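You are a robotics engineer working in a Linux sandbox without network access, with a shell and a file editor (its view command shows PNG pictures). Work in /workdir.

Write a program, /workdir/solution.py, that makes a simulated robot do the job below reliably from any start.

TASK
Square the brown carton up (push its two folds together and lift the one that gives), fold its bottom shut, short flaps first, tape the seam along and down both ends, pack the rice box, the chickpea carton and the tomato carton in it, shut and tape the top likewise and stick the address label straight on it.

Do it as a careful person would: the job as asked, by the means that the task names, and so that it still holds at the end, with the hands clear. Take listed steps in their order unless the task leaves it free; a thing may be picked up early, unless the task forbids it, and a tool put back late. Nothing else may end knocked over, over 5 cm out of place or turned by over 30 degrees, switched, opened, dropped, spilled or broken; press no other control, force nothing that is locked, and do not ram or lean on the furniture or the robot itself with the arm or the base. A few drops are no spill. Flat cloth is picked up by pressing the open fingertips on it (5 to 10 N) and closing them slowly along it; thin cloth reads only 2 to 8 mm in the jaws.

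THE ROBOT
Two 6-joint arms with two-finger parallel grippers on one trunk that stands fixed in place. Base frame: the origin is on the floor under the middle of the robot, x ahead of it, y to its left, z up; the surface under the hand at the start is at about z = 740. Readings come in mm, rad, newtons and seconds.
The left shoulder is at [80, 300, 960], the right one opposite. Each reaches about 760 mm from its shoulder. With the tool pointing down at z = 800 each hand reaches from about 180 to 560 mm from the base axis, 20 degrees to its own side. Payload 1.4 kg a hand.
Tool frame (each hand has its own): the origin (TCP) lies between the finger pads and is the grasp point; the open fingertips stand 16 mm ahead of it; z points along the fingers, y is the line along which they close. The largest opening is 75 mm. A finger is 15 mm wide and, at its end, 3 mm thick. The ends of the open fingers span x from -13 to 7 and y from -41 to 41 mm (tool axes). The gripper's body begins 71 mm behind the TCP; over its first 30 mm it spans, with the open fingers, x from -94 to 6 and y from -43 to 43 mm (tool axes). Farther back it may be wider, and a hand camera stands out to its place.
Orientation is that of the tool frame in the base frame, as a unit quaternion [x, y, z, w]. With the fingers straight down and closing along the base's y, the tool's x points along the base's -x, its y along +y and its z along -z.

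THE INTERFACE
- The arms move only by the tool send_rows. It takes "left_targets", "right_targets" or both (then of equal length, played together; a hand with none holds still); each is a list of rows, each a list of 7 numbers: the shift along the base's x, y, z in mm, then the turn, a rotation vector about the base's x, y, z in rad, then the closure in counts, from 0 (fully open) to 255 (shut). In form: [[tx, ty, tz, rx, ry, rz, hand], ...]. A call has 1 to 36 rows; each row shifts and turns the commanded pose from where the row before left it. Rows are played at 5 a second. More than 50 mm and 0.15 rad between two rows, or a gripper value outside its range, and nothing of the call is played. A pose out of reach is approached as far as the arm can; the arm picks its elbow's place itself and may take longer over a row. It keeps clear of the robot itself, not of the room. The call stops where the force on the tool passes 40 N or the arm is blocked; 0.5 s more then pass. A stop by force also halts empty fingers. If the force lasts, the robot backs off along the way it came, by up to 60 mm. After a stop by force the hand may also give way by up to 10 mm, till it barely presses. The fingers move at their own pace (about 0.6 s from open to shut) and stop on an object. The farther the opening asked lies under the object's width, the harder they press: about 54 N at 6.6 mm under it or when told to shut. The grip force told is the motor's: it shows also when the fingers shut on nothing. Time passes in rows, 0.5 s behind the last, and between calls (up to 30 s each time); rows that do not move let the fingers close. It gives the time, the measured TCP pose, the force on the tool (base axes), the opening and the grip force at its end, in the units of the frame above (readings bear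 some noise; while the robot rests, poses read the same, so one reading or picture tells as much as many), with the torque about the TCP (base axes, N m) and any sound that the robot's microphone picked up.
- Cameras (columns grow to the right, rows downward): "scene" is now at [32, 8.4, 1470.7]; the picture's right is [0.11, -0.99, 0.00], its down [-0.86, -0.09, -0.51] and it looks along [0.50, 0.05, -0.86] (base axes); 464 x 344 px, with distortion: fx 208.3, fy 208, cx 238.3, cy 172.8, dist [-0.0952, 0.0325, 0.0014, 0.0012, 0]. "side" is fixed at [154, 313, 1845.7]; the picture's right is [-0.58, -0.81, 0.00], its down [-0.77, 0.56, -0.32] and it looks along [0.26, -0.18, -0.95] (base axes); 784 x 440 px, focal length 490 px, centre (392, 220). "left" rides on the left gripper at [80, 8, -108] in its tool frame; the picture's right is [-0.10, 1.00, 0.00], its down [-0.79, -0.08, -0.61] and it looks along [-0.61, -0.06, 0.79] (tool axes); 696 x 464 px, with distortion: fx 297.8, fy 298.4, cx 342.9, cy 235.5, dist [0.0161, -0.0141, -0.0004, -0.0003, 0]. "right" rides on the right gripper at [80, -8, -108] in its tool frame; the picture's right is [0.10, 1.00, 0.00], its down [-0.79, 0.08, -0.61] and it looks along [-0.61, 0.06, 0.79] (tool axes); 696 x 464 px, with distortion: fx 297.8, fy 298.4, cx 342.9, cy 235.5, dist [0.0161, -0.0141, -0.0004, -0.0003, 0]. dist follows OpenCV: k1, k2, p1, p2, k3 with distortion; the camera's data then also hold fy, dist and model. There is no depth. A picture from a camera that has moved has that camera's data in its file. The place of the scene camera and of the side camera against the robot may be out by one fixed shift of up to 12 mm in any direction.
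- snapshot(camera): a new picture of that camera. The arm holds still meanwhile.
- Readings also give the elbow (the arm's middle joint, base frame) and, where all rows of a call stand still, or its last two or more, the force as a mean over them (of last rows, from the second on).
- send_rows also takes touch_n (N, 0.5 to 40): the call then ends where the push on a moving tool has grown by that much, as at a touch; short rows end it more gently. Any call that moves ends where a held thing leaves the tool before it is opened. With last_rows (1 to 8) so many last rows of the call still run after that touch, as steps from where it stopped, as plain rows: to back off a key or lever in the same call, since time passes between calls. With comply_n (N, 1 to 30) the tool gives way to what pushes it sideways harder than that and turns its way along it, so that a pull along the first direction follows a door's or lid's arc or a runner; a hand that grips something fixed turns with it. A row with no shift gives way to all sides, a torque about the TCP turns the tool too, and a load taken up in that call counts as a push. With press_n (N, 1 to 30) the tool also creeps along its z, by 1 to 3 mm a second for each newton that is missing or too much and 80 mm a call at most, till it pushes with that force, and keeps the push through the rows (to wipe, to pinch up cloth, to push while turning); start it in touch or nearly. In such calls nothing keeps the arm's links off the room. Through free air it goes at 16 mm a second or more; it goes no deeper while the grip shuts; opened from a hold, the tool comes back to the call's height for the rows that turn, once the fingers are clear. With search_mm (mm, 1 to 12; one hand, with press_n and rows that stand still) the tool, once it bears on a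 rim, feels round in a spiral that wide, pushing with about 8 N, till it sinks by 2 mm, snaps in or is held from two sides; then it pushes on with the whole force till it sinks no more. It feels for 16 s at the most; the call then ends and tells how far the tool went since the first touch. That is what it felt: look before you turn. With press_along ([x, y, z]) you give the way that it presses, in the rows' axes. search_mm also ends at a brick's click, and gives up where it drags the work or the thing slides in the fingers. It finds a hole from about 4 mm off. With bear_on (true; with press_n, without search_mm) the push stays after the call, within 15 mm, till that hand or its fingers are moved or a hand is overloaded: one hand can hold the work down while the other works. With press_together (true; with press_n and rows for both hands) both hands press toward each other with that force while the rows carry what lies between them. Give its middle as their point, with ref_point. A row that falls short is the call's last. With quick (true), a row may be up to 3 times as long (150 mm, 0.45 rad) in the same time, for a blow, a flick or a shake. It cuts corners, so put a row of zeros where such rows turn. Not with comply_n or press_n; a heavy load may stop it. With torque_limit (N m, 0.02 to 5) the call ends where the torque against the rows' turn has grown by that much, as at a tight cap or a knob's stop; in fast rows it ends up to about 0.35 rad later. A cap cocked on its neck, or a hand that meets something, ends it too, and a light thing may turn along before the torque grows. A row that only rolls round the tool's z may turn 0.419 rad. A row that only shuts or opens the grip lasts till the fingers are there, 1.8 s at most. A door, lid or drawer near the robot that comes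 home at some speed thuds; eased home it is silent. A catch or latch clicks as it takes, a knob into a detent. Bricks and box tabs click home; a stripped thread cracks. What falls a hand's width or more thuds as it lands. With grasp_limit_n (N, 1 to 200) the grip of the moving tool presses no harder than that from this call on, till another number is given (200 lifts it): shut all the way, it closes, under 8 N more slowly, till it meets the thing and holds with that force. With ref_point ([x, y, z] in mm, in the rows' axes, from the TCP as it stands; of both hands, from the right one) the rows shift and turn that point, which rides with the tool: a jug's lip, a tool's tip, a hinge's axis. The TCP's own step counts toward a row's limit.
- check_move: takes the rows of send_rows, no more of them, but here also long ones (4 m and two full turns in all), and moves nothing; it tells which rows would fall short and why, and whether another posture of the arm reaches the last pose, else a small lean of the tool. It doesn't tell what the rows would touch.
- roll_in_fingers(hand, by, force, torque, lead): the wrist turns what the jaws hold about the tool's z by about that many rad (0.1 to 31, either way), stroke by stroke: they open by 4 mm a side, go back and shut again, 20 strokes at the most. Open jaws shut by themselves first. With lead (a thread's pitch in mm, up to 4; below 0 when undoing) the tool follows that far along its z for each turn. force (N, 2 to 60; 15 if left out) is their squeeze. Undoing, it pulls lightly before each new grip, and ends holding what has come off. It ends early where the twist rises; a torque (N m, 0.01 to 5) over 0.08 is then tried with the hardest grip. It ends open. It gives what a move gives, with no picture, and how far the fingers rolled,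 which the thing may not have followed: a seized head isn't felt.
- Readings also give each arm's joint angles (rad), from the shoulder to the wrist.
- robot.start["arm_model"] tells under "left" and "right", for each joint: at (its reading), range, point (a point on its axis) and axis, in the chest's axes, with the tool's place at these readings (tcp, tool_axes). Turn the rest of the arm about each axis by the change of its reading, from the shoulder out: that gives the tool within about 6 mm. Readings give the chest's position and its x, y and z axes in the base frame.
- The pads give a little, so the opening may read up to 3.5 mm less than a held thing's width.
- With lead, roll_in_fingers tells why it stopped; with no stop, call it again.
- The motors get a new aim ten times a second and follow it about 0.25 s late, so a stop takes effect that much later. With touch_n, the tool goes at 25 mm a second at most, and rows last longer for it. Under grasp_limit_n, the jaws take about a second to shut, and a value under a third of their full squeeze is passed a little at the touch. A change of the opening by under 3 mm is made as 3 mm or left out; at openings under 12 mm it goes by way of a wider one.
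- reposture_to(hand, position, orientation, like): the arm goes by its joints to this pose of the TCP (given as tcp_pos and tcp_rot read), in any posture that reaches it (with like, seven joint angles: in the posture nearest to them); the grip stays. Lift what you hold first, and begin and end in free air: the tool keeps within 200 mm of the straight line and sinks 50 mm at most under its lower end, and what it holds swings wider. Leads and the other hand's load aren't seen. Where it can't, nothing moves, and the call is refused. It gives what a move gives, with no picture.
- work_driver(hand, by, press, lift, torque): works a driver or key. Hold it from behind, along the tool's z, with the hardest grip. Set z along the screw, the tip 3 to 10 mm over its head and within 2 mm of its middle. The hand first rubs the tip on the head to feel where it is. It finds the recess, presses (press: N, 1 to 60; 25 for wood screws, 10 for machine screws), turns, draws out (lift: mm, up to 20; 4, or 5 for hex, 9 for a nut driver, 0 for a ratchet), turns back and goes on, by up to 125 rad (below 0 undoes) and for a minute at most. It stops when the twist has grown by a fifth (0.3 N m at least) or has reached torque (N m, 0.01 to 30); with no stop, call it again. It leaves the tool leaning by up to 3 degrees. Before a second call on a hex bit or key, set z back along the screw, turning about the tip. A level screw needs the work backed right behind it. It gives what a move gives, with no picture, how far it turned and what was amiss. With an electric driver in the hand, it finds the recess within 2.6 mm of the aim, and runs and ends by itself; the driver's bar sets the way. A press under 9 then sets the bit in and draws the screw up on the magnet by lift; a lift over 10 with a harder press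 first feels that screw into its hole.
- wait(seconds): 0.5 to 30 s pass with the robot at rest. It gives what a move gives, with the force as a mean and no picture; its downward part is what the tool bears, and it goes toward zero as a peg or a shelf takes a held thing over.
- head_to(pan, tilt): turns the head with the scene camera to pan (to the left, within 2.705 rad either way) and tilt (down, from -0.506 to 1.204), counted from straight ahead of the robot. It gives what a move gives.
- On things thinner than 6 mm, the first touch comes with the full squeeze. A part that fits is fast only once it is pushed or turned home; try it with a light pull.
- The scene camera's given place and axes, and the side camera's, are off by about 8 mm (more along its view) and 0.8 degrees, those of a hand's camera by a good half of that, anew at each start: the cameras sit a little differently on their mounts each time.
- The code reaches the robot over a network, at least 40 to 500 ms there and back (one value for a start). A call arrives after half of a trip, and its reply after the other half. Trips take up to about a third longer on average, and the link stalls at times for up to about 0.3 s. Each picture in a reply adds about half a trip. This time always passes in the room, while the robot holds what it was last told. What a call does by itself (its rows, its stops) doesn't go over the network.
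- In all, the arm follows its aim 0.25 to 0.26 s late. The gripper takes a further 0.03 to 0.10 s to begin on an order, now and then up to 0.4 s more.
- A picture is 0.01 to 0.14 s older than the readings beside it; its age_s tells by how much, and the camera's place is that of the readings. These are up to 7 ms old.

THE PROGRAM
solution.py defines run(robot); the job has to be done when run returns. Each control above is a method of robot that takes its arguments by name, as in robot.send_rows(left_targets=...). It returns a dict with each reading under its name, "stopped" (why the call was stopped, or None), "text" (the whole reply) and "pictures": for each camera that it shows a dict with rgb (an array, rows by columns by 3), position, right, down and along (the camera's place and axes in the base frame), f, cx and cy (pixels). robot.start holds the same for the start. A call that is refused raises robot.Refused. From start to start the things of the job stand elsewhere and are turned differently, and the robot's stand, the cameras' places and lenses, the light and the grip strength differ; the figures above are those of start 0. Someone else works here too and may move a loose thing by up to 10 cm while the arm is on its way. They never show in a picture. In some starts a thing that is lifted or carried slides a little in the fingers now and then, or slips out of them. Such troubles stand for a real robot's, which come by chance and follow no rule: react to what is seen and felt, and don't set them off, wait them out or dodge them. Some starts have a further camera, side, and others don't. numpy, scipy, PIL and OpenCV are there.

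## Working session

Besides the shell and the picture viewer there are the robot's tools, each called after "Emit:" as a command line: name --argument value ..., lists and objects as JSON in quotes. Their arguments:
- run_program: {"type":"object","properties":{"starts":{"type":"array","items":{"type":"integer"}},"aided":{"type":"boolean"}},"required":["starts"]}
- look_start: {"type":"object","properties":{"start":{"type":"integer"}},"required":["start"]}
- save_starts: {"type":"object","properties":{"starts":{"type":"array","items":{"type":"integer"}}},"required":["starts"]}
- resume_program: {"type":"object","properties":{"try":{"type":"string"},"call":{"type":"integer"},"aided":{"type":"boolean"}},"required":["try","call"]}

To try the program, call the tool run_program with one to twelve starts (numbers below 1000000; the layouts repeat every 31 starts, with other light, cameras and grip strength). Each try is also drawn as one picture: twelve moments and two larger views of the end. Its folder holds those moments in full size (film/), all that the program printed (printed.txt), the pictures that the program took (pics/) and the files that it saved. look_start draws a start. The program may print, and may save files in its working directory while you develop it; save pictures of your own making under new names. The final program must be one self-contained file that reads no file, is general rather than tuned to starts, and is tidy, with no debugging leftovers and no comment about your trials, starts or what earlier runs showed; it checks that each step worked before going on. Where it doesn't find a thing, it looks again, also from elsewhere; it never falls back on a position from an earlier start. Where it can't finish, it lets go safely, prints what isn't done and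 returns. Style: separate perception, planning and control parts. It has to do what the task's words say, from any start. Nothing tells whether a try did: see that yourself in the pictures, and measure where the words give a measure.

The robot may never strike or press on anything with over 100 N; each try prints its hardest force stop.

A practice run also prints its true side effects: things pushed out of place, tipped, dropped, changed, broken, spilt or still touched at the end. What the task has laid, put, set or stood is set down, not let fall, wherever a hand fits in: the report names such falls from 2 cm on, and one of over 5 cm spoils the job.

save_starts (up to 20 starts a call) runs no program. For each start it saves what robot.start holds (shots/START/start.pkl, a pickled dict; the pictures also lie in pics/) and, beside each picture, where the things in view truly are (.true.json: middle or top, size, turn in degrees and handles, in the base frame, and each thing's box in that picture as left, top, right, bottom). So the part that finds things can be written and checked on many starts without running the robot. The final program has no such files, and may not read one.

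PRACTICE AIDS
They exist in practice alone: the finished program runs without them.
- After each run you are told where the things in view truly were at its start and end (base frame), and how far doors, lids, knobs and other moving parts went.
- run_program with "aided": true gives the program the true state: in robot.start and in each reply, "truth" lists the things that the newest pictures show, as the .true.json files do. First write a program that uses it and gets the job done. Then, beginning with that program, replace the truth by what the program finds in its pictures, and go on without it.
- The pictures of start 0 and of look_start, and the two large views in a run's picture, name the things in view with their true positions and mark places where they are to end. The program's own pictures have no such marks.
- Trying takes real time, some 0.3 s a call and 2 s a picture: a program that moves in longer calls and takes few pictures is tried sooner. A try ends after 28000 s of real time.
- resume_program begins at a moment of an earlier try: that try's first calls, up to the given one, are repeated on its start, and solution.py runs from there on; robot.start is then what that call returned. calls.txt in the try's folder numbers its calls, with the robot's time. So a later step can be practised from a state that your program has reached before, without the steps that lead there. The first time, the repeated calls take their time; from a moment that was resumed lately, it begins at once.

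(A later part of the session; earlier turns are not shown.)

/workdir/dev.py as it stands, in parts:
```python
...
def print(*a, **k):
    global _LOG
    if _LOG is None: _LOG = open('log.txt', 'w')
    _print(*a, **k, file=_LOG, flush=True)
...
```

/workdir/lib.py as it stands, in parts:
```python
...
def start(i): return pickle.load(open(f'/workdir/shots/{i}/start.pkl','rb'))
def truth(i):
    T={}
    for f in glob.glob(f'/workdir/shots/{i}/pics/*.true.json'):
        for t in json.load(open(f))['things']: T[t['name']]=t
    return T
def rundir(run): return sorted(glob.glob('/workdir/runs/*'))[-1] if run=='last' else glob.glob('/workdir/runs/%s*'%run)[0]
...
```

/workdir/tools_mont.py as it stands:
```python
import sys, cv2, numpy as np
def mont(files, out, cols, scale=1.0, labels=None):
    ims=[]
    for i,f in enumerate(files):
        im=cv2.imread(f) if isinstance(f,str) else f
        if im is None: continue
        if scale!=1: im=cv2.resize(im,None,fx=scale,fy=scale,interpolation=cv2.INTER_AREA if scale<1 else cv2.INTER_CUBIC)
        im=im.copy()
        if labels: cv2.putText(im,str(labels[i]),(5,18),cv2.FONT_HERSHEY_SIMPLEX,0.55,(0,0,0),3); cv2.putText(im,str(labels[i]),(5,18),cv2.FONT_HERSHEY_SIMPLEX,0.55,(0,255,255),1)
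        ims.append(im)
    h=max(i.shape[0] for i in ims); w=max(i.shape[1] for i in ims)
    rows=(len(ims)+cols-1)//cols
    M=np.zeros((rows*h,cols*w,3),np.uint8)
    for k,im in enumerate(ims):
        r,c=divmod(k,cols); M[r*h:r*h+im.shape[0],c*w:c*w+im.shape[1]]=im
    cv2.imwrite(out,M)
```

```bash
cd /workdir && cat src/20_control.py src/30_job.py
```

```text
# ---------------------------------------------------------------- control

class Hands:
    """Plays paths on both arms. A waypoint is a pose, with a list of (force, tool point) if the tool is to push."""

    def __init__(self, robot, room):
        self.robot, self.room = robot, room
        self.read = robot.start
        self.aim = {h: self.pose(h) for h in HANDS}
        self.goal = dict(self.aim)
        self.closure = {h: 0 for h in HANDS}
        self.weight = {h: [] for h in HANDS}
        self.held = {h: NOTHING for h in HANDS}

    def pose(self, hand):
        return (np.array(self.read[hand + "_tcp_pos"], float),
                Rot.from_quat(self.read[hand + "_tcp_rot"]).as_matrix())

    def tip(self, hand):
        return compose(self.pose(hand), (TIP, np.eye(3)))[0]

    def force(self, hand):
        return np.array(self.read[hand + "_ft_force"], float)

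    def opening(self, hand):
        return float(self.read[hand + "_opening"])

    def heard(self):
        """The sounds of the last call."""
        return " ".join(line[6:] for line in self.read["text"].splitlines() if line.startswith("heard"))

    def set_opening(self, hand, mm):
        """The opening that the next rows of this hand ask for."""
        self.closure[hand] = int(np.clip(round(255 * (1 - mm / 75.0)), 0, 255))

    def command(self, hand, waypoint):
        return ARM[hand].pushing(*waypoint[:2], self.weight[hand] + (waypoint[2] if len(waypoint) > 2 else []))

    def rows(self, paths, speed, spin):
        """Rows for each hand; the hands pass their waypoints together."""
        rows = {h: [] for h in paths}
        at = {h: self.aim[h] for h in paths}
        for k in range(max(len(p) for p in paths.values())):
            steps = {}
            for h, path in paths.items():
                p, R = self.command(h, path[min(k, len(path) - 1)])
                steps[h] = np.concatenate([p - at[h][0], rotvec(R @ at[h][1].T)])
                at[h] = p, R
            n = max(max(np.linalg.norm(s[:3]) / min(speed / 5, 48), np.linalg.norm(s[3:]) / min(spin / 5, 0.145))
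                    for s in steps.values())
            n = max(1, int(np.ceil(n - 1e-6)))
            for h, s in steps.items():
                rows[h] += [s / n] * n
        return rows

    def send(self, rows, **options):
        """One call of the robot. True if all rows were played."""
        self.read = self.robot.send_rows(**options, **{
            h + "_targets": [[float(x) for x in row] + [self.closure[h]] for row in r] for h, r in rows.items()})
        ended = bool(self.read["stopped"]) or "out of reach" in self.read["text"]
        for h, r in rows.items():
            if ended or "press_n" in options:
                self.aim[h] = self.goal[h] = self.pose(h)
            else:
                for row in r:
                    self.aim[h] = self.aim[h][0] + row[:3], Rot.from_rotvec(row[3:]).as_matrix() @ self.aim[h][1]
        self.trace(rows)  # DEV
        return not ended

    def play(self, paths, speed=200.0, spin=0.7, rest=0, **options):
        """Moves the hands through their waypoints. True if they went all the way."""
        rows = {h: r + [np.zeros(6)] * rest for h, r in self.rows(paths, speed, spin).items()}
        self.goal.update({h: path[-1][:2] for h, path in paths.items()})
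        return all(self.send({h: r[first:first + 36] for h, r in rows.items()}, **options)
                   for first in range(0, len(next(iter(rows.values()))), 36))

    def carry(self, poses, force):
        """Both hands press on what is between them and take it through these poses, one to a row."""
        rows = [np.concatenate([b[0] - a[0], rotvec(b[1] @ a[1].T)]) for a, b in zip(poses, poses[1:])]
        middle = poses[0][0] - self.pose("right")[0]
        return self.send({h: rows for h in HANDS}, press_n=force, press_together=True, ref_point=middle.tolist())

    def go(self, hand, *waypoints, **options):
        return self.play({hand: list(waypoints)}, **options)

    def shift(self, hand, d, **options):
        return self.go(hand, (self.goal[hand][0] + d, self.goal[hand][1]), **options)

    def grip(self, hand, mm, rest=3, **options):
        """Opens or shuts the fingers where they are; gives the opening."""
        self.set_opening(hand, mm)
        self.send({hand: [np.zeros(6)] * (rest + 1)}, **options)
        return self.opening(hand)

    def settle(self, *hands):
        """In free air: lets the next rows make up what the tool lies off its goal."""
        for h in hands:
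            self.aim[h] = self.command(h, self.pose(h))

    def trim(self, hand, normal):
        """In touch: lets the next rows make up what the tool lies off its goal, but for the way along the normal."""
        (p, R), (aim_p, aim_R), (goal_p, goal_R) = self.pose(hand), self.aim[hand], self.goal[hand]
        off = p - goal_p
        self.aim[hand] = aim_p + off - normal * (off @ normal), R @ goal_R.T @ aim_R

    def spheres(self, hand):
        return spheres_at(hand, [self.pose(hand)], self.opening(hand), self.held[hand])[0]

    def move(self, hand, pose, *without):
        """Takes a hand to a pose on a path that is clear of the room, but for the named things."""
        other = HANDS[hand == "left"]
        opening = max(self.opening(hand), 75 * (1 - self.closure[hand] / 255))
        for _ in range(2):
            q = route(hand, ARM[hand].joints(self.pose(hand)), ARM[hand].joints(pose), opening, self.held[hand],
                      self.room.boxes(*without), self.spheres(other))
            if q is None:
                raise Failure("no free way for the %s hand" % hand)
            through = self.play({hand: thinned(list(zip(*ARM[hand].place(q[:-1]))) + [pose])}, speed=240.0)
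            self.settle(hand)
            if through or np.linalg.norm(self.pose(hand)[0] - pose[0]) < 12:
                self.goal[hand] = pose
                return
        raise Failure("the %s hand was held up on its way" % hand)

    def picture(self, camera):
        reply = self.robot.snapshot(camera=camera)
        self.seen(camera, reply)  # DEV
        return reply["pictures"][camera]


def thinned(poses):
    """Leaves out poses that are less than a row apart."""
    kept = [poses[0]]
    for pose, after in zip(poses[1:], poses[2:]):
        if np.linalg.norm(after[0] - kept[-1][0]) > 46 or np.linalg.norm(rotvec(after[1] @ kept[-1][1].T)) > 0.135:
            kept.append(pose)
    return kept + poses[1:][-1:]


# ---------------------------------------------------------------- the job

class Job:
    def __init__(self, robot):
        self.room = Room()
        self.hands = Hands(robot, self.room)
        self.eyes = Eyes(self.hands, self.room)
        self.holding = {}

    # ---- things in one hand

    def pick(self, hand, name, grasp, width=75):
        H, room = self.hands, self.room
        H.set_opening(hand, width)
        H.move(hand, raised(compose(room.poses[name], grasp), 75))
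        self.eyes.find(name)
        tool = compose(room.poses[name], grasp)
        H.go(hand, raised(tool, 50), tool, speed=120)
        if H.grip(hand, 0, rest=4, grasp_limit_n=200 if name == GUN else 20) < 15:
            raise Failure("the %s is not in the fingers" % name)
        local = compose(inverse(tool), room.poses.pop(name))
        self.holding[hand] = name, grasp
        H.held[hand] = room.spheres(name, local)
        H.weight[hand] = [(EZ * GUN_WEIGHT, local[0] + local[1] @ GUN_MASS_CENTRE)] if name == GUN else [(EZ * 2.5, local[0])]
        H.go(hand, raised(tool, 70), speed=120)

    def put(self, hand, place, width=75):
        H = self.hands
        name, grasp = self.holding[hand]
        tool = compose(place, grasp)
        H.move(hand, raised(tool, 65))
        H.go(hand, raised(tool, 12), speed=120)
        H.go(hand, raised(tool, -12), touch_n=4)
        H.weight[hand], H.held[hand] = [], NOTHING
        H.set_opening(hand, width)
        H.go(hand, H.pose(hand), rest=3)
        self.room.poses[name] = place
        del self.holding[hand]
        H.go(hand, raised(tool, 75), speed=150)
        H.settle(hand)

    def make_room(self, place):
        room = self.room
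        squaring = Squaring(room, place)
        was, room.carton = room.carton, place.but(flat=False)
        tipping = Standing(room, place.but(flat=False, tip=90))
        room.carton = was
        lane = [between(was, place, k).box for k in (0, 0.5, 1)]
        for hand, names in (("left", ("chickpea carton", "rice box")), ("right", ("tomato carton", GUN))):
            keep = np.vstack([spheres_at(hand, squaring.sweep(hand) + tipping.sweep(hand), 30).reshape(-1, 4)] + [b.spheres() for b in lane])
            for name in names:
                if name == GUN:
                    spot = parking(room, name, keep, hand, gun_grasps(), TAPING_GRASP)
                elif clearance(keep, [room.parts(name)[0].moved(room.poses[name])]) < 15:
                    spot = parking(room, name, keep, hand, item_grasps(name))
                else:
                    continue
                print('park', name, spot[0][0], heading(spot[0][1][:, 0]))  # DEV
                self.pick(hand, name, spot[1])
                self.put(hand, spot[0])

    # ---- the carton

    def touch_down(self, hand, pose):
        """Brings a fingertip down on what lies at that pose; gives how much higher its readings are there."""
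        H = self.hands
        H.go(hand, raised(pose, 20), speed=120, rest=1)
        H.settle(hand)
        H.go(hand, raised(pose, -22), touch_n=4)
        return H.pose(hand)[0][2] - pose[0][2]

    def drag(self, goal):
        H = self.hands
        plan = Dragging(self.room, goal)
        for h in HANDS:
            H.set_opening(h, 0)
            H.move(h, raised(plan.paths[h][0], 50))
        level = {h: self.touch_down(h, plan.paths[h][0]) for h in HANDS}
        print('   level', level)  # DEV
        H.play({h: [raised(pose, level[h]) + ([(-EZ * 6, TIP)],) for pose in plan.paths[h]] for h in HANDS}, speed=60, rest=1)
        H.play({h: [raised(plan.paths[h][-1], 60)] for h in HANDS}, speed=120)
        H.settle(*HANDS)
        self.room.carton = goal

    def square(self, spacer=5.0):
        H, plan = self.hands, Squaring(self.room, self.room.carton)
        left = plan.left
        for h in HANDS:
            H.set_opening(h, 0 if h == "left" else spacer)
            H.move(h, raised(plan.outside(h), 60))
        self.touch_down("left", plan.outside("left"))
        level = self.touch_down("right", plan.outside("right"))
        H.go("right", raised(plan.outside("right"), level + 2.5))
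        H.shift("right", left * (2 * plan.OUTSIDE + 30), touch_n=4)
        drift = {h: H.tip(h) - plan.fold(h, 0) for h in HANDS}
        print('   drift', drift, level, 'span', np.linalg.norm(H.tip('left') - H.tip('right')))  # DEV

        def step(angle, force, down=1.5):
            line = unit(plan.fold("left", angle) - plan.fold("right", angle))
            pushes = {"left": -line * vec(1, 1, 0) * force - EZ * down, "right": line * force}
            return {h: (plan.at(h, angle)[0] + drift[h] - EZ * (min(angle, 6) if h == "right" else 0),
                        plan.at(h, angle)[1], [(pushes[h], TIP)]) for h in HANDS}

        def run(*steps, **options):
            H.play({h: [s[h] for s in steps] for h in HANDS}, **options)
            span = np.linalg.norm(H.tip("left") - H.tip("right"))
            print('   span %.1f' % span, H.tip('left') - compose(H.goal['left'], (TIP, np.eye(3)))[0], H.tip('right') - compose(H.goal['right'], (TIP, np.eye(3)))[0])  # DEV
            return span

        for angle, force in ((3, 6), (8, 10), (13, 14), (18, 19)):
            run(step(angle, force), speed=40, rest=1)
        lw = carton_state(H).get('brown carton left wall', {}).get('now', 0)  # DEV
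        if lw < 6 and 'dry' not in os.getcwd(): raise Failure('flat')  # DEV
        run(step(20, 6), step(30, 5), step(45, 5), speed=70)
        run(*[step(a, 4) for a in (60, 75, 90)], speed=70)
        if carton_state(H).get('brown carton left wall', {}).get('now', 90) < 60 and 'dry' not in os.getcwd(): raise Failure('fell')  # DEV

        def arc(angle, force, back=0.0):
            p, R = plan.at("right", angle)
            return p + drift["right"] + plan.spoke(angle) * back, R, [(-(plan.spoke(angle) + EZ) / 2 * force, TIP)]

        H.go("right", arc(90, 7), speed=30)
        carton_state(H)  # DEV
        H.go("left", raised(H.pose("left"), 8), (H.pose("left")[0] + left * 40 + EZ * 60, H.pose("left")[1]), speed=120)
        self.room.carton = self.room.carton.but(xy=self.room.carton.centre + drift["left"], flat=False)
        H.move("left", REST["left"])
        carton_state(H)  # DEV
        H.go("right", arc(100, 7), arc(110, 6), arc(120, 5), arc(plan.BEYOND, 4), speed=60, rest=2)
        carton_state(H)  # DEV
        H.go("right", arc(120, 4), arc(110, 4), arc(100, 3), arc(97, 0, 15), speed=60)
        H.shift("right", EZ * 30 - left * 60, speed=100)
        H.settle("right")
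        carton_state(H)  # DEV

    def transfer(self, plan, goal):
        """Clamps the carton between the hands and takes it to its goal."""
        H, (start, end) = self.hands, plan.ends
        for h in HANDS:
            H.set_opening(h, plan.opening)
            H.move(h, plan.at(h, start, plan.OUTSIDE + 12))
        H.play({h: [plan.at(h, start, 8)] for h in HANDS}, speed=60)
        H.carry([start] * 8 + [raised(start, 7)] + plan.way + [raised(end, k) for k in (4, 0, -2, -4)], plan.force)
        flaps(H)  # DEV
        H.play({h: [plan.at(h, raised(end, -4), 6), plan.at(h, end, plan.OUTSIDE + 12)] for h in HANDS}, speed=40)
        H.settle(*HANDS)
        self.room.carton = goal
        flaps(H)  # DEV

    def carry(self, force=6.0, **changes):
        goal = self.room.carton.but(**changes)
        self.transfer(Carrying(self.room, goal, force), goal)

    def both(self, paths, **options):
        """Takes the closed fingertips to the start of their paths and along them."""
        H = self.hands
        for h in HANDS:
            H.set_opening(h, 0)
            H.move(h, paths[h][0])
        H.play(paths, **options)

    def fold_short(self, end):
        H, c = self.hands, self.room.carton
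        paths = {h: short_flap_path(h, c, np.linspace(-22, end, 12)) for h in HANDS}
        self.both(paths, speed=80, rest=2)
        flaps(H)  # DEV
        H.play({h: paths[h][-2:3:-2] + [raised(paths[h][2], 50)] for h in HANDS}, speed=120)
        flaps(H)  # DEV

    def fold_long(self):
        H = self.hands
        paths = long_flap_paths(self.room, -65)
        self.both({h: paths[h][:-1] for h in HANDS}, speed=70, rest=2)
        flaps(H)  # DEV
        H.play({h: paths[h][-1:] for h in HANDS}, speed=120)
        flaps(H)  # DEV

    def spread(self):
        H, c = self.hands, self.room.carton
        paths = {h: spreading_path(h, c) for h in HANDS}
        self.both(paths, speed=90, rest=1)
        flaps(H)  # DEV
        H.play({h: [raised(paths[h][-2], 20), raised(paths[h][-3], 70)] for h in HANDS}, speed=120)
        H.settle(*HANDS)
        self.room.carton = c.but(spread=40.0)
        flaps(H)  # DEV

    def pack(self, name):
        H, plan = self.hands, Packing(self.room.carton, name)
        hand, (grasp, way) = plan.hand, plan.choose(self.room)
        self.pick(hand, name, grasp)
        self.eyes.find_carton()
        H.move(hand, way[0])
        H.go(hand, *way[1:-1], raised(way[-1], 12), speed=110, rest=1)
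        flaps(H)  # DEV
        H.settle(hand)
        H.go(hand, raised(way[-1], -14), touch_n=4)
        flaps(H)  # DEV
        H.weight[hand], H.held[hand] = [], NOTHING
        H.set_opening(hand, H.opening(hand) + 8)
        H.go(hand, H.pose(hand), rest=3)
        del self.holding[hand]
        flaps(H)  # DEV
        H.go(hand, *way[-2:0:-1], speed=120)
        H.settle(hand)
        flaps(H)  # DEV

    def shut_top(self):
        H, c = self.hands, self.room.carton
        angles, deep = np.linspace(-65, 85, 9), np.linspace(100, 172, 6)
        hold = short_flap_path("right", c, [97], 28)[0]
        paths = long_flap_paths(self.room, -25, spheres_at("right", [hold], 0))
        self.both({"left": short_flap_path("left", c, angles), "right": short_flap_path("right", c, angles, 28)}, speed=90)
        H.go("right", hold, hold + ([(-EZ * 8, TIP)],), speed=50)
        flaps(H)  # DEV
        H.go("left", *short_flap_path("left", c, deep), speed=70, rest=2)
        flaps(H)  # DEV
        H.go("left", *short_flap_path("left", c, deep[::-1]), raised(short_flap_path("left", c, [60])[0], 70), speed=120)
        H.settle("left")
        self.room.carton = c.but(spread=0.0)
        H.move("left", paths["left"][0])
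        flaps(H)  # DEV
        H.go("left", *paths["left"][1:6], paths["left"][4], speed=70)
        flaps(H)  # DEV
        H.go("right", hold, (hold[0] - hold[1][:, 2] * 140, hold[1]), speed=140)
        H.settle("right")
        flaps(H)  # DEV
        H.move("right", paths["right"][0])
        H.go("right", *paths["right"][1:5], speed=70)
        H.play({h: paths[h][5:-1] for h in HANDS}, speed=70, rest=2)
        flaps(H)  # DEV
        H.play({h: paths[h][-1:] for h in HANDS}, speed=120)
        H.settle(*HANDS)
        flaps(H)  # DEV

    def tape(self, force=7.0):
        H, plan = self.hands, Taping(self.room)
        end, wall, tail, r, lean = Carton.END, plan.WALL, plan.TAIL, ROLLER_RADIUS, -18
        level, hold = plan.beyond_gun()

        def roll(*steps, **options):
            H.go("right", *[plan.at(*step) for step in steps], **options)
            roller(self, plan)  # DEV
            return plan.roller(H.pose("right"))

        def feel(axis, *steps):
            """Ends pressing on a face, and corrects the roller's readings by where that is felt."""
            miss = roll(*steps, speed=30, rest=1)[axis] - vec(steps[-1][0], 0, steps[-1][1])[axis]
            if 'dry' in os.getcwd(): return  # DEV
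            plan.offset[axis] += miss

        H.move("right", plan.at(-wall - 45, 10, lean)[:2])
        H.set_opening("left", 75)
        H.move("left", plan.on_seam(80, 56)[:2], "carton")
        H.go("left", plan.on_seam(48, 47), plan.on_seam(25, 42, 4), plan.on_seam(2, 40, 10), plan.on_seam(0, 40, 13), speed=50, rest=1)
        roll((-wall - 12, r + 12, lean), speed=80, rest=1)
        self.eyes.find_roller(plan, "left")
        mark(self, 'ready')  # DEV
        roll((-wall - 22, 0, lean), speed=80)
        roll((-wall - 22, -tail, lean), speed=80, rest=1)
        feel(0, (-wall, -tail, lean, (force, 0)))
        roll((-wall, -tail, lean, (force, 0)), (-wall, -12, lean, (force, 0)), speed=22)
        feel(2, (-wall, -6, lean, (4, 0)), (-wall, -2, lean, (1, 0)), (-wall, r + 3, lean), (-end + 9, r + 3, lean),
             (-end + 9, r, lean, (0, force)))
        roll((-end + 9, r, lean, (0, force)), (-40, r, 0, (0, force)), speed=40)
        H.go("left", plan.on_seam(5, 40), plan.on_seam(60, 50), speed=100)
        H.settle("left")
        H.move("left", REST["left"], "carton")
        mark(self, 'half')  # DEV
        for along, nose in ((20, 35), (70, 68)):
            self.eyes.find_roller(plan, "scene")
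            roll((along, r, nose, (0, force - 1)), speed=60)
        self.eyes.find_roller(plan, "scene")
        feel(2, (end - 14, r, level, (0, force - 1)))
        H.set_opening("left", 0)
        H.move("left", raised(hold, 35))
        H.go("left", hold, hold + ([(-EZ * 15, TIP)],), speed=50, rest=1)
        H.picture('scene'); mark(self, 'held')  # DEV
        roll((end - 6, r, level, (0, force - 1)), speed=30)
        feel(0, (end - 4, r, level, (0, 1)), (wall + 4, r + 2, level), (wall + 8, -10, level - 4), (wall, -10, level - 4, (-force, 0)))
        roll((wall, -10, level - 4, (-force, 0)), (wall, -tail, level - 16, (-force, 0)), speed=22)
        roll((wall + 10, -tail, level - 16), speed=40)
        H.go("left", hold, raised(hold, 35), speed=100)
        H.settle("left")
        H.move("left", REST["left"])
        mark(self, 'down')  # DEV
        roll((wall + 20, -tail, 50), (wall + 60, -tail + 20, 35), (wall + 60, 70, 20), speed=120)
```

```bash
cd /workdir && cat dev.py e_gun.py e.py dry.py lib.py lg.sh rl.sh show.py
```

```text
# ---- development hooks
import pickle, os, sys
np.set_printoptions(precision=1, suppress=True, linewidth=200)
DEV = dict(n=0, truth={}, log=[])
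_LOG = None
_print = print
def print(*a, **k):
    global _LOG
    if _LOG is None: _LOG = open('log.txt', 'w')
    _print(*a, **k, file=_LOG, flush=True)
def _trace(s, part):
    DEV['n'] += 1
    o = s.read
    extra = [l for l in o['text'].split('\n') if not l.startswith(('stops so far', 'clock', 'left_', 'right_', 'chest', 'head pan')) and 'joints allow' not in l]
    out = '%3d t%5.1f' % (DEV['n'], o['clock'])
    for h in part:
        p, R = s.pose(h)
        out += ' | %s %s e%s r%s F%s o%.1f' % (h[0], np.round(s.aim[h][0]).astype(int), p - s.aim[h][0], np.round(np.degrees(rotvec(R @ s.aim[h][1].T))).astype(int), np.round(s.force(h)).astype(int), s.opening(h))
    print(out.replace('  ', ' ').replace('[ ', '['), _short(' ; '.join(extra))[:300])
    DEV['log'].append((DEV['n'], {k: v for k, v in o.items() if k not in ('pictures', 'text')}, dict(s.aim), dict(s.closure)))
    pickle.dump(DEV['log'], open('reads.pkl', 'wb'))
def _seen(s, camera, reply):
    DEV['n'] += 1
    for t in reply.get('truth', []) or []:
        DEV['truth'][t['name']] = t
    DEV['last_truth'] = {t['name']: t for t in reply.get('truth', []) or []}
    pic = reply['pictures'][camera]
    cv2.imwrite('p%03d_%s.jpg' % (DEV['n'], camera), pic['rgb'][:, :, ::-1] if camera in ('scene', 'side') else pic['rgb'][::-1, ::-1, ::-1], [1, 92])
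    pickle.dump(dict(pic=pic, truth=DEV['last_truth'], read={k: v for k, v in s.read.items() if k not in ('pictures', 'text', 'arm_model')}), open('p%03d_%s.pkl' % (DEV['n'], camera), 'wb'))
    print('%3d picture %s' % (DEV['n'], camera))
Hands.trace = _trace
Hands.seen = _seen
def camR(along, right=(0, 1, 0)):
    return frame(along, right) @ frame([-0.61, 0, 0.79], [0, 1, 0]).T
def look(H, h, target, along, dist, right=(0, 1, 0)):
    R = camR(along, right); c = np.array(target) - unit(along) * dist
    p = c - R @ vec(80, 0, -108)
    if H.model[h].margin(p, R) < 0: print('UNREACH look', p, H.model[h].solve(p, R)[0]); return
    H.go(h, p, R); return H.picture(h)
def carton_state(H, cam='side'):
    H.picture(cam)
    T = DEV['last_truth']
    s = ' '.join('%s=%d' % (''.join(w[0] for w in n.split()[2:]), t['now']) for n, t in sorted(T.items()) if 'now' in t)
    for n in ('brown carton inside',) + tuple(DEV.get('watch', ())):
        if n in T: s += ' | %s %s y%d t%s' % (n[-6:], np.array(T[n].get('centre', T[n].get('top'))).astype(int), T[n]['yaw'], T[n].get('tilt', ''))
    s += ' | ' + ' '.join(str(T[n]) for n in T if 'tape' in n and 'gun' not in n)
    print('    ', s)
    return T
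def _short(t):
    import re
    t = re.sub(r'stopped in row (\d+) \((\w)\w+ hand\): the force on the tool changed by as much.*?tool got', r'TOUCH\1\2', t)
    t = t.replace(' (the readings are from after the stop); the commanded pose is now the measured one', '').replace('the force on the tool passed its limit at', 'FORCE')
    return t.replace(' hand out of reach, approached as far as the arm can', ' OUT').replace(' (1 is at the shoulder)', '')


def flaps(H):
    T=carton_state(H)
    print('       ',' '.join('%s%s%s/%s'%(n[:4],np.array(T[n]['centre']).astype(int),int(T[n]['yaw']),T[n].get('tilt','')) for n in ITEMS if n in T and abs(T[n]['centre'][1])<150),' '.join('%s%s%s'%(n[13:14],np.array(T[n]['centre']).astype(int),T[n].get('tilt','')) for n in ('brown carton','brown carton back wall','brown carton left wall','brown carton right wall') if n in T))
    return T
class Eyes:
    def __init__(s,H,room): s.H,s.room=H,room
    def T(s):
        s.H.picture('side'); return DEV['truth']
    def survey(s):
        for t in s.H.robot.start['truth']: DEV['truth'][t['name']]=t
        for h in HANDS: s.H.move(h,REST[h])
        if 'dry' not in os.getcwd():
            s.H.picture('side')
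            for pan in (0.55,-0.55,0):
                s.H.robot.head_to(pan=pan,tilt=1.0); DEV['n']+=1; s.H.picture('scene')
        T=DEV['truth']; room=s.room
        for n in list(ITEMS)+[GUN,FEEDER]: s.find(n,False)
        room.carton=Carton(T['brown carton']['centre'],T['brown carton']['yaw']+180,flat=True)
        room.edge=min(room.parts(n)[0].moved(room.poses[n]).corners()[:,0].min() for n in ITEMS)-20
    def find(s,n,look=True):
        T=s.T() if look and 'dry' not in os.getcwd() else DEV['truth']
        if look and 'dry' in os.getcwd(): return
        t=T[{GUN:'red tape gun',FEEDER:'address label'}.get(n,n)]; R=turn(EZ,t['yaw'])
        if n in ITEMS and n in s.room.poses and R[:,0]@s.room.poses[n][1][:,0]<0: R=turn(EZ,t['yaw']+180)
        s.room.poses[n]=(np.array(t['centre']),R)
def _find_carton(s):
    if 'dry' in os.getcwd(): return
    T=carton_state(s.H); c=s.room.carton; A=DEV['truth']
    if c.flat:
        t=T.get('brown carton')
        if t: c=c.but(xy=t['centre'],psi=t['yaw']+180)
    else:
        P=[[np.array(T[n]['centre']) for n in pair] for pair in (('brown carton left wall','brown carton right wall'),('brown carton','brown carton back wall')) if all(n in T for n in pair)]
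        if P: c=c.but(xy=(P[0][0]+P[0][1])/2)
        elif 'brown carton inside' in T and c.tip in (90,270): t=T['brown carton inside']; c=c.but(xy=t.get('top',t.get('centre')))
        if 'brown carton' in T: c=c.but(psi=90+wrap(T['brown carton']['yaw']+90,180))
    print('   carton',c.tip,c.centre,c.psi,'was',s.room.carton.centre,s.room.carton.psi); s.room.carton=c
Eyes.find_carton=_find_carton
def mark(J,label=''):
    H=J.hands
    st=dict(hands={k:v for k,v in vars(H).items() if k not in('robot','room','read')},poses=J.room.poses,edge=J.room.edge,carton=dict(xy=J.room.carton.centre,psi=J.room.carton.psi,tip=J.room.carton.tip,flat=J.room.carton.flat,shut=J.room.carton.shut,spread=J.room.carton.spread),job={k:v for k,v in vars(J).items() if k not in('room','hands','eyes')},truth=DEV['truth'])
    pickle.dump(st,open('state%03d.pkl'%DEV['n'],'wb')); print('=== MARK',DEV['n'],label)
def resume(robot,run,call):
    import glob
    J=Job(robot); d=glob.glob('/workdir/runs/%s*'%run)[0]; st=pickle.load(open(d+'/state%03d.pkl'%call,'rb'))
    vars(J.hands).update(st['hands']); J.room.poses=st['poses']; J.room.edge=st['edge']; J.room.carton=Carton(**st['carton']); vars(J).update(st['job']); DEV['truth']=st['truth']
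    DEV['log']=[x for x in pickle.load(open(d+'/reads.pkl','rb')) if x[0]<=call]; DEV['n']=call
    return J
def resume2(robot,run,call,mrun,mcall):
    import glob
    J=resume(robot,mrun,mcall); d=glob.glob('/workdir/runs/%s*'%run)[0]
    DEV['log']=[x for x in pickle.load(open(d+'/reads.pkl','rb')) if x[0]<=call]; DEV['n']=call
    J.hands.aim=dict(DEV['log'][-1][2]); J.hands.goal={h:J.hands.pose(h) for h in HANDS}; J.hands.closure=dict(DEV['log'][-1][3])
    return J
def look_pose(target,cam,right=None):
    along=unit(np.array(target,float)-cam); R=camR(along,np.cross(EZ,along) if right is None else right)
    return np.array(cam,float)-R@vec(80,0,-108),R
def run(robot):
    import traceback
    try: exp(robot)
    except Exception: print(traceback.format_exc()[-900:])
def roller(J,plan):
    if 'dry' in os.getcwd(): return
    c=J.room.carton; g=compose(J.hands.pose('right'),inverse(TAPING_GRASP))
    J.hands.picture('side'); T=DEV['last_truth']; t=T.get('red tape gun'); tr=DEV['tr']=''
    if t and 'handles' in t:
        d=unit(np.array(t['handles'][0])-t['centre']); d0=unit(g[1]@vec(-93.2,-17.6,0)); Rt=Rot.from_rotvec(np.cross(d0,d)).as_matrix()@g[1]
        q=np.array(t['centre'])+Rt@ROLLER-c.point(0,0,c.rim); tr=DEV['tr']=vec(q@c.left,q@c.ahead,q[2])
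    i=T.get('brown carton inside',{})
    print('     ROLLER est',plan.roller(J.hands.pose('right')),'true',tr,'off',plan.offset,'| carton',i.get('centre',i.get('top')),i.get('yaw'),[T[n]['now'] for n in T if n.endswith('flap') and 'now' in T[n]])
def roller_(J,plan,*steps,**o):
    J.hands.go('right',*[plan.at(*s) for s in steps],**o); roller(J,plan); return plan.roller(J.hands.pose('right'))
def see(J,hand,target,cams):
    H=J.hands; opts=[]
    for cam in cams:
        for r in range(0,360,30):
            al=unit(target-cam); P=look_pose(target,cam,turn(al,r)@np.cross(EZ,al))
            opts.append((fitness(hand,[P],30,J.room.boxes(),H.held[hand])-abs(wrap(r))/2000,r,P))
    f,r,P=max(opts,key=lambda o:o[0]); print('see',round(f,2),r)
    H.move(hand,P); H.picture(hand)
def see_right_wall(J):
    c=J.room.carton
    see(J,'right',c.point(-123,-60,c.rim+40),[c.point(-a,-b,c.rim+z) for a in (330,400) for b in (100,200) for z in (60,140)])
def _find_roller(s,plan,cam):
    if 'dry' in os.getcwd(): return
    s.H.picture(cam)
    if len(DEV['tr']): plan.offset[1]+=plan.roller(s.H.pose('right'))[1]-DEV['tr'][1]
Eyes.find_roller=_find_roller
def lab(H,*cams):
    H.picture('side'); t=DEV['last_truth'].get('address label'); print('     label',t and [t[k] for k in ('centre','yaw','tilt','foot_top_z') if k in t])
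    for c in cams: H.picture(c)
def exp(robot):
    J=resume(robot,'054_start20',381); H=J.hands; room=J.room
    P=Labelling(room)
    H.set_opening('right',0)
    H.move('right',P.pressing('right',-35,0,40)[:2])
    H.go('right',P.pressing('right',-35,0,0),P.pressing('right',-35,0,0,6),speed=60,rest=2); lab(H,'right')
    H.go('left',P.laying(8,-13),speed=40)
    H.grip('left',14); lab(H,'left')
    H.go('left',P.laying(8,5),speed=20); lab(H,'left')
    H.go('left',P.laying(8,30),speed=20); lab(H,'left')
    H.go('left',P.laying(40,80),speed=80); lab(H,'left','right')
    H.move('left',REST['left']); mark(J,'released')
    H.go('right',P.pressing('right',-35,0,0,4),P.pressing('right',48,0,0,4),speed=50); lab(H,'right')
    H.go('right',P.pressing('right',48,0,40),speed=80); lab(H,'right')
    H.move('right',REST['right']); lab(H,'scene'); mark(J,'done')
# kinematic dry run of solution.py
import sys,os,pickle,json,glob,numpy as np
src=open('/workdir/solution.py').read()
os.makedirs('/tmp/dry',exist_ok=True); os.chdir('/tmp/dry')
G={'__name__':'sol'}; exec(compile(src,'solution.py','exec'),G)
Rot=G['Rot']; Box=G['Box']; turn=G['turn']; EZ=G['EZ']; vec=G['vec']
def truth(i):
    T={}
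    for f in glob.glob(f'/workdir/shots/{i}/pics/*.true.json'):
        for t in json.load(open(f))['things']: T[t['name']]=t
    return T
class Fake:
    class Refused(Exception): pass
    def __init__(s,i,state=None):
        s.start=pickle.load(open(f'/workdir/shots/{i}/start.pkl','rb')); s.T=truth(i); s.start['truth']=list(s.T.values())
        if state: s.start.update(state)
        for o in os.environ.get('OBS','').split():
            n,v=o.split(':'); v=[float(x) for x in v.split(',')]
            for k,t in s.T.items():
                if n in k: t['centre'][:2]=v[:2]; t['yaw']=v[2]
        s.o={k:v for k,v in s.start.items() if k not in('pictures',)}; s.n=0
        s.M={h:G['ArmModel'](h) for h in G['HANDS']}; T=s.T
        s.obs={n[:4]:Box(T[n]['centre'],T[n]['size'],T[n]['yaw']) for n in('rice box','chickpea carton','tomato carton')}
        l=T['address label']; Rl=turn(EZ,l['yaw']); s.obs['feeder']=Box(np.array(l['centre'])+Rl[:,1]*26-EZ*38,[120,118,75],l['yaw'])
        if 'red tape gun' in T:
            g=T['red tape gun']; Rg=turn(EZ,g['yaw']); gc=np.array(g['centre'])
            s.obs['roll']=Box(gc+Rg@vec(36,7.5,0),[100,100,58],Rg); s.obs['handle']=Box(gc+Rg@vec(-89,-17,0),[128,24,36],Rg)
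        s.obs['table']=Box([800,0,640],[1100,2000,200],0); s.obs['beam']=Box([0,0,835],[260,900,80],0)
    def pose(s,h): return np.array(s.o[h+'_tcp_pos']),Rot.from_quat(s.o[h+'_tcp_rot']).as_matrix()
    def send_rows(s,left_targets=None,right_targets=None,**k):
        s.n+=1; rows={h:r for h,r in(('left',left_targets),('right',right_targets)) if r}; worst={}; s.o['stopped']=None; s.o['text']=''
        for i in range(len(next(iter(rows.values())))):
            sp={}
            for h in G['HANDS']:
                p,R=s.pose(h)
                if h in rows:
                    r=rows[h][i]; assert np.linalg.norm(r[:3])<=50 and np.linalg.norm(r[3:6])<=0.15 or k.get('quick')
                    r=np.array(r); ref=s.pose('right')[0]+k['ref_point'] if 'ref_point' in k and i==0 and h=='left' else locals().get('ref')
                    if 'ref_point' in k: p=ref+Rot.from_rotvec(r[3:6]).as_matrix()@(p-ref); ref=ref+(r[:3] if h=='right' else 0)
                    p=p+r[:3]; R=Rot.from_rotvec(r[3:6]).as_matrix()@R
                    s.o[h+'_opening']=max(75*(1-r[6]/255),24 if 'grasp_limit_n' in k else 0)
                sp[h]=G['spheres_at'](h,[(p,R)],s.o[h+'_opening'])[0]
                if h in rows:
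                    low=np.min(sp[h][:,2]-sp[h][:,3])-740
                    if 'touch_n' in k and low<0 and r[2]<0: p=p-EZ*low; s.o['stopped']='touch'; sp[h]=G['spheres_at'](h,[(p,R)],s.o[h+'_opening'])[0]
                    s.o[h+'_tcp_pos']=list(p); s.o[h+'_tcp_rot']=list(Rot.from_matrix(R).as_quat())
                    q,m=s.M[h].solve(p,R)
                    if m<0.03 and m<worst.get(h+' REACH',(9,))[0]: worst[h+' REACH']=(round(m,2),i,np.round(q,2).tolist(),np.round(p).tolist())
                    for n,b in list(s.obs.items())[3:4]+list(s.obs.items())[-2:]:
                        c=G['clearance'](sp[h],[b])
                        if c<(-1 if n=='table' else 5) and c<worst.get(h+' '+n,(99,))[0]: worst[h+' '+n]=(round(c),i)
            g=G['gap_between'](sp['left'],sp['right'])
            if g<15 and g<worst.get('hands',(99,))[0]: worst['hands']=(round(g),i)
            if s.o['stopped']: break
        s.o['clock']+=0.2*i+0.7
        if worst: print(s.n,str(worst).replace('np.float64',''))
        return dict(s.o)
    def snapshot(s,camera):
        s.n+=1; return dict(truth=list(s.T.values()),pictures={camera:s.start['pictures'][camera]},text='',stopped=None)
    def __getattr__(s,n):
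        def f(**k): s.n+=1; return dict(s.o)
        return f
state=None
if len(sys.argv)>3:
    state=[x for x in pickle.load(open(glob.glob('/workdir/runs/%s*'%sys.argv[2])[0]+'/reads.pkl','rb')) if x[0]<=int(sys.argv[3])][-1][1]
r=Fake(int(sys.argv[1]),state); G['run'](r); print('calls',r.n,'t',r.o['clock']); os.system("grep -v -e '^ *[0-9]* t' -e picture -e 'bbf' -e '^ *$' -e '^        ' log.txt")
import glob,pickle,json,sys,os
for f in sorted(glob.glob('/workdir/src/*.py')): exec(compile(open(f).read(),f,'exec'))
from tools_mont import mont
np.set_printoptions(precision=1,suppress=True,linewidth=200)
def start(i): return pickle.load(open(f'/workdir/shots/{i}/start.pkl','rb'))
def truth(i):
    T={}
    for f in glob.glob(f'/workdir/shots/{i}/pics/*.true.json'):
        for t in json.load(open(f))['things']: T[t['name']]=t
    return T
def rundir(run): return sorted(glob.glob('/workdir/runs/*'))[-1] if run=='last' else glob.glob('/workdir/runs/%s*'%run)[0]
def pic(run,n): return pickle.load(open(glob.glob(rundir(run)+'/p%03d_*.pkl'%n)[0],'rb'))
def plots(series,cols=3,w=330,h=230,out='/workdir/v/a.png'):
    """series: list of (title, [(x,y),...])"""
    rows=(len(series)+cols-1)//cols; im=np.full((rows*h,cols*w,3),255,np.uint8)
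    C=[(200,0,0),(0,0,220),(0,150,0),(0,140,220),(150,0,150),(0,0,0)]
    for k,(t,xs) in enumerate(series):
        X=np.concatenate([x for x,y in xs]);Y=np.concatenate([y for x,y in xs]); x0,x1,y0,y1=X.min(),X.max()+1e-9,Y.min(),Y.max()+1e-9
        ox,oy=(k%cols)*w,(k//cols)*h
        P=lambda x,y:(int(ox+10+(x-x0)/(x1-x0)*(w-20)),int(oy+h-10-(y-y0)/(y1-y0)*(h-35)))
        cv2.rectangle(im,P(x0,y0),P(x1,y1),(180,180,180))
        if x0<0<x1: cv2.line(im,P(0,y0),P(0,y1),(200,200,200))
        if y0<0<y1: cv2.line(im,P(x0,0),P(x1,0),(200,200,200))
        for j,(x,y) in enumerate(xs):
            for u,v in zip(x,y): cv2.circle(im,P(u,v),2,C[j%6],-1)
        cv2.putText(im,'%s x[%.3g,%.3g] y[%.3g,%.3g]'%(t,x0,x1,y0,y1),(ox+5,oy+15),0,0.42,(0,0,0))
    cv2.imwrite(out,im)
def true_room(T):
    room=Room()
    for n in ITEMS:
        room.poses[n]=(np.array(T[n]['centre']),turn(EZ,T[n]['yaw']))
    if 'red tape gun' in T: room.poses[GUN]=(np.array(T['red tape gun']['centre']),turn(EZ,T['red tape gun']['yaw']))
    l=T['address label']; Rl=turn(EZ,l['yaw']); room.poses[FEEDER]=(np.array(l['centre']),Rl)
    room.carton=Carton(T['brown carton']['centre'],T['brown carton']['yaw']+180,flat=True)
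    room.edge=min(room.parts(n)[0].moved(room.poses[n]).corners()[:,0].min() for n in ITEMS)
    return room
#!/bin/bash
d=$(ls -d /workdir/runs/${1:-}* | tail -1); grep -v "picture" $d/log.txt | cut -c1-${2:-230}
#!/bin/bash
# compact log for taping
d=$(ls -d /workdir/runs/${1:-}* | tail -1); grep -v -e "picture" -e "^        \[" $d/log.txt | sed -E 's/ \| r \[[^]]*\] e\[[^]]*\] r\[[^]]*\]//; s/ o2[0-9.]+//; s/ off \[[^]]*\]//; s/\] (-?[0-9.]+|None) \[.*/] \1/' | tr '\n' '~' | sed 's/~     ROLLER//g' | tr '~' '\n' | sed -E 's/ +/ /g' | cut -c1-${2:-200}
import sys,glob,os,re
from tools_mont import *
# usage: show.py run cols scale pattern...
run=sys.argv[1]
d=sorted(glob.glob('/workdir/runs/*'),key=lambda s:s)[-1] if run=='last' else glob.glob('/workdir/runs/%s*'%run)[0]
cols=int(sys.argv[2]); sc=float(sys.argv[3]); fs=[]
for p in sys.argv[4:]:
    if p.isdigit(): fs+=sorted(glob.glob(d+'/p%03d_*.jpg'%int(p)))
    elif re.fullmatch(r'\d+-\d+',p):
        a,b=map(int,p.split('-')); fs+=[f for f in sorted(glob.glob(d+'/p*_*.jpg')) if a<=int(os.path.basename(f)[1:4])<=b]
    else: fs+=sorted(glob.glob(d+'/'+p))
mont(fs,'/workdir/v/a.png',cols,sc,[os.path.basename(f)[:-4] for f in fs]); print(d,len(fs))
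```

View /workdir/start0/pics/000_scene.png

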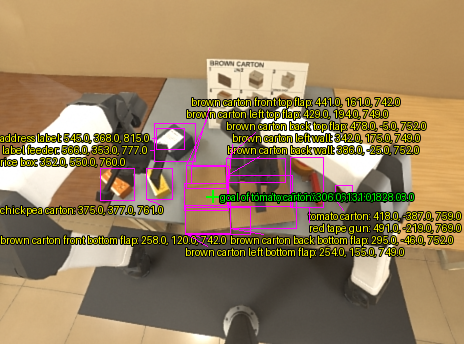

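```bash
cd /workdir && ls runs | tail -8 && ls runs/055* && python3 -c "
from lib import *
T=truth(20)
for n,t in T.items(): print(n,{k:v for k,v in t.items() if k not in ('name','box')})
print(start(20)['text'][:1500] if 'text' in start(20) else start(20).keys())
"
```

```text
048_start20
049_start20
050_start20
051_start20
052_start20
053_start20
054_start20
055_start20
calls.txt
film
film.png
log.txt
p384_side.jpg
p384_side.pkl
p385_right.jpg
p385_right.pkl
p388_side.jpg
p388_side.pkl
p389_left.jpg
p389_left.pkl
p391_side.jpg
p391_side.pkl
p392_left.jpg
p392_left.pkl
p394_side.jpg
p394_side.pkl
p395_left.jpg
p395_left.pkl
p397_side.jpg
p397_side.pkl
p398_left.jpg
p398_left.pkl
p399_right.jpg
p399_right.pkl
p402_side.jpg
p402_side.pkl
p403_right.jpg
p403_right.pkl
p405_side.jpg
p405_side.pkl
p406_right.jpg
p406_right.pkl
p408_side.jpg
p408_side.pkl
p409_scene.jpg
p409_scene.pkl
pics
printed.txt
reads.pkl
solution.py
state400.pkl
state409.pkl
brown carton {'centre': [498.0, -26.0, 742.0], 'size': [240.0, 101.0, 4.0], 'yaw': -85.0, 'tilt': 0, 'foot_top_z': [740.0, 743.0]}
rice box {'centre': [381.0, 338.0, 760.0], 'size': [135.0, 56.0, 40.0], 'yaw': 3.0, 'tilt': 0, 'foot_top_z': [740.0, 780.0]}
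brown carton inside {'top': [454.0, -30.0, 828.0], 'size': [228.0, 158.0], 'yaw': -85.0}
chickpea carton {'centre': [424.0, 209.0, 761.0], 'size': [125.0, 56.0, 42.0], 'yaw': 163.0, 'tilt': 0, 'foot_top_z': [740.0, 782.0]}
tomato carton {'centre': [335.0, -531.0, 759.0], 'size': [95.0, 54.0, 38.0], 'yaw': 114.0, 'tilt': 0, 'foot_top_z': [740.0, 778.0]}
address label {'centre': [658.0, 221.0, 815.0], 'size': [76.0, 114.0, 0.0], 'yaw': -88.0, 'tilt': 0, 'foot_top_z': [814.0, 816.0]}
brown carton back bottom flap {'centre': [419.0, -203.0, 752.0], 'handles': [[387.0, -245.0, 752.0]], 'moves': 'turns', 'axis': [0.08, -1.0, 0.0], 'pivot': [462.0, -200.0, 752.0], 'now': 0.0, 'shut_open': [90.0, 0.0]}
brown carton front bottom flap {'centre': [405.0, -34.0, 742.0], 'handles': [[367.0, 2.0, 742.0]], 'moves': 'turns', 'axis': [-0.08, 1.0, 0.0], 'pivot': [448.0, -30.0, 742.0], 'now': 0.0, 'shut_open': [90.0, 0.0]}
brown carton left bottom flap {'centre': [406.0, 2.0, 749.0], 'handles': [[374.0, -28.0, 750.0]], 'moves': 'turns', 'axis': [0.08, -1.0, 0.03], 'pivot': [449.0, 5.0, 749.0], 'now': 0.0, 'shut_open': [90.0, 0.0]}
brown carton back wall {'centre': [512.0, -195.0, 752.0], 'moves': 'turns', 'axis': [-1.0, -0.08, 0.0], 'pivot': [522.0, -315.0, 750.0], 'now': 178.0, 'shut_open': [90.0, 0.0]}
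brown carton left wall {'centre': [496.0, 9.0, 749.0], 'moves': 'turns', 'axis': [-1.0, -0.08, 0.0], 'pivot': [502.0, -76.0, 750.0], 'now': 2.0, 'shut_open': [90.0, 0.0]}
brown carton left top flap {'centre': [585.0, 16.0, 749.0], 'handles': [[620.0, 19.0, 749.0]], 'moves': 'turns', 'axis': [-0.08, 1.0, -0.03], 'pivot': [542.0, 13.0, 749.0], 'now': 0.0, 'shut_open': [90.0, 0.0]}
brown carton back top flap {'centre': [606.0, -188.0, 752.0], 'handles': [[640.0, -185.0, 752.0]], 'moves': 'turns', 'axis': [-0.08, 1.0, 0.0], 'pivot': [563.0, -191.0, 752.0], 'now': 0.0, 'shut_open': [90.0, 0.0]}
label feeder {'centre': [684.0, 222.0, 777.0], 'size': [120.0, 118.0, 75.0], 'yaw': -88.0, 'tilt': 0, 'foot_top_z': [740.0, 815.0]}
brown carton front top flap {'centre': [592.0, -19.0, 742.0], 'handles': [[627.0, -16.0, 742.0]], 'moves': 'turns', 'axis': [0.08, -1.0, 0.0], 'pivot': [549.0, -22.0, 742.0], 'now': 0.0, 'shut_open': [90.0, 0.0]}
red tape gun {'centre': [556.0, -405.0, 769.0], 'size': [307.0, 125.0, 58.0], 'yaw': 7.0, 'tilt': 0, 'foot_top_z': [740.0, 798.0], 'handles': [[465.0, -433.0, 769.0]]}
clock: 0.0
left_tcp_pos: [345.2, 191.9, 959.8]
left_tcp_rot: [0.001, 1.0, -0.003, 0.001]
left_ft_force: [0.3, 0.1, 0.7]
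left_ft_torque: [0.0, 0.01, 0.0]
left_opening: 75.0
left_gripper_force: 0.1
left_joint angles: [0.316, 0.284, 0.0, 1.58, 1.276, 1.567, 0.314]
left_elbow: [148.8, 271.0, 1213.0]
right_tcp_pos: [304.7, -137.3, 984.3]
right_tcp_rot: [-0.001, 1.0, 0.004, 0.001]
right_ft_force: [-0.1, -0.3, -0.6]
right_ft_torque: [-0.02, -0.04, 0.03]
right_opening: 75.0
right_gripper_force: 0.0
right_joint angles: [0.511, 0.222, 0.0, 1.56, 1.353, 1.566, 0.508]
right_elbow: [128.0, -262.1, 1218.0]
chest position: [0.1, 0.1, 959.9]
chest axes: [[1.0, 0.0, 0.0], [0.0, 1.0, 0.0], [0.0, 0.0, 1.0]]
head pan, tilt: [-0.206, 1.04]
```

```bash
cd /workdir && for r in 052 053 054; do echo "== $r"; sed -n '/^def exp/,$p' runs/${r}_start20/solution.py; done; python3 - <<'E'
from lib import *
import glob
# local pivots of the carton's parts when square
for run,n in (('052',None),):
    fs=sorted(glob.glob(rundir(run)+'/p*_side.pkl'))
    T=pickle.load(open(fs[0],'rb'))['truth']
    for k,t in T.items():
        if 'brown' in k: print(k,{a:b for a,b in t.items() if a not in('name','box','handles','moves','shut_open')})
E
```

```text
== 052
def exp(robot):
    J=resume(robot,'051_start20',194); H=J.hands; room=J.room
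    room.carton=room.carton.but(shut=1)
    J.carry(xy=(450,0),psi=90)
    J.eyes.find_carton()
    J.spread(); mark(J,'spread')
    for n in ITEMS:
        J.pack(n)
        if n!='rice box': H.move(Packing.PLACES[n][0],REST[Packing.PLACES[n][0]])
        mark(J,n)
    J.eyes.find_carton()
    J.shut_top(); mark(J,'shut')
== 053
def exp(robot):
    J=resume(robot,'052_start20',276); H=J.hands; room=J.room
    J.eyes.find_carton(); room.carton=room.carton.but(shut=2)
    J.carry(10,xy=(455,-72),psi=105)
    for h in HANDS: H.move(h,REST[h])
    H.picture('scene'); J.eyes.find_carton(); mark(J,'shifted')
    home=room.poses[GUN]
    J.pick('right',GUN,TAPING_GRASP,60); mark(J,'gun')
    J.tape(); mark(J,'cut')
    J.put('right',home,60)
    H.move('right',REST['right']); H.picture('scene'); J.eyes.find_carton(); mark(J,'taped')
    J.carry(10,xy=(450,20),psi=90)
    for h in HANDS: H.move(h,REST[h])
    H.picture('scene'); J.eyes.find_carton(); mark(J,'back')
== 054
def exp(robot):
    J=resume(robot,'053_start20',346); H=J.hands; room=J.room
    room.poses.pop(GUN); room.carton=room.carton.but(xy=(457,-72))
    P=Labelling(room); tool=compose(room.poses[FEEDER],P.grasp)
    H.set_opening('left',26)
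    H.move('left',compose(tool,(-EZ*50,np.eye(3)))); lab(H,'left')
    H.go('left',tool,speed=50,rest=1); lab(H,'left')
    H.grip('left',0,grasp_limit_n=20); lab(H,'left')
    H.go('left',raised(tool,25),speed=30); lab(H,'left')
    H.go('left',raised(tool,90),speed=60); lab(H,'left')
    H.move('left',P.laying(100))
    c=room.carton
    see(J,'right',c.point(0,-38,c.rim+40),[c.point(a,b,c.rim+z) for a in (-250,-150) for b in (-200,-150,150) for z in (120,180)])
    lab(H,'left'); mark(J,'over')
    for z in (60,45,30,15,4):
        H.go('left',P.laying(z,-13*(z/48)**2 if z<50 else -13),speed=40); lab(H,'right')
    mark(J,'laid')
brown carton {'centre': [540.0, 1.0, 792.0], 'size': [240.0, 101.0, 4.0], 'yaw': -91.0, 'tilt': 90, 'foot_top_z': [742.0, 843.0]}
brown carton inside {'top': [453.0, 2.0, 748.0], 'size': [228.0, 158.0], 'yaw': -91.0}
brown carton right wall {'centre': [451.0, -123.0, 792.0], 'axis': [0.0, 0.0, -1.0], 'pivot': [536.0, -119.0, 792.0], 'now': 87.7}
brown carton left wall {'centre': [455.0, 121.0, 792.0], 'axis': [0.0, 0.0, -1.0], 'pivot': [370.0, 117.0, 792.0], 'now': 87.7}
brown carton left top flap {'centre': [455.0, 120.0, 882.0], 'axis': [1.0, 0.02, 0.0], 'pivot': [455.0, 121.0, 839.0], 'now': 1.0}
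brown carton right top flap {'centre': [451.0, -123.0, 882.0], 'axis': [-1.0, -0.02, 0.0], 'pivot': [451.0, -123.0, 839.0], 'now': -0.0}
brown carton right bottom flap {'centre': [450.0, -80.0, 746.0], 'axis': [1.0, 0.02, 0.0], 'pivot': [451.0, -123.0, 746.0], 'now': 89.9}
brown carton left bottom flap {'centre': [456.0, 78.0, 746.0], 'axis': [-1.0, -0.02, 0.0], 'pivot': [455.0, 121.0, 746.0], 'now': 89.9}
brown carton back bottom flap {'centre': [409.0, -3.0, 742.0], 'axis': [-0.02, -1.0, 0.0], 'pivot': [366.0, -3.0, 742.0], 'now': 90.2}
brown carton front bottom flap {'centre': [496.0, 2.0, 742.0], 'axis': [0.02, 1.0, 0.0], 'pivot': [540.0, 1.0, 742.0], 'now': 90.1}
brown carton back wall {'centre': [366.0, -3.0, 792.0], 'axis': [0.0, 0.0, -1.0], 'pivot': [366.0, -123.0, 792.0], 'now': 92.3}
brown carton back top flap {'centre': [367.0, -3.0, 886.0], 'axis': [0.02, 1.0, 0.0], 'pivot': [366.0, -3.0, 843.0], 'now': 1.1}
```

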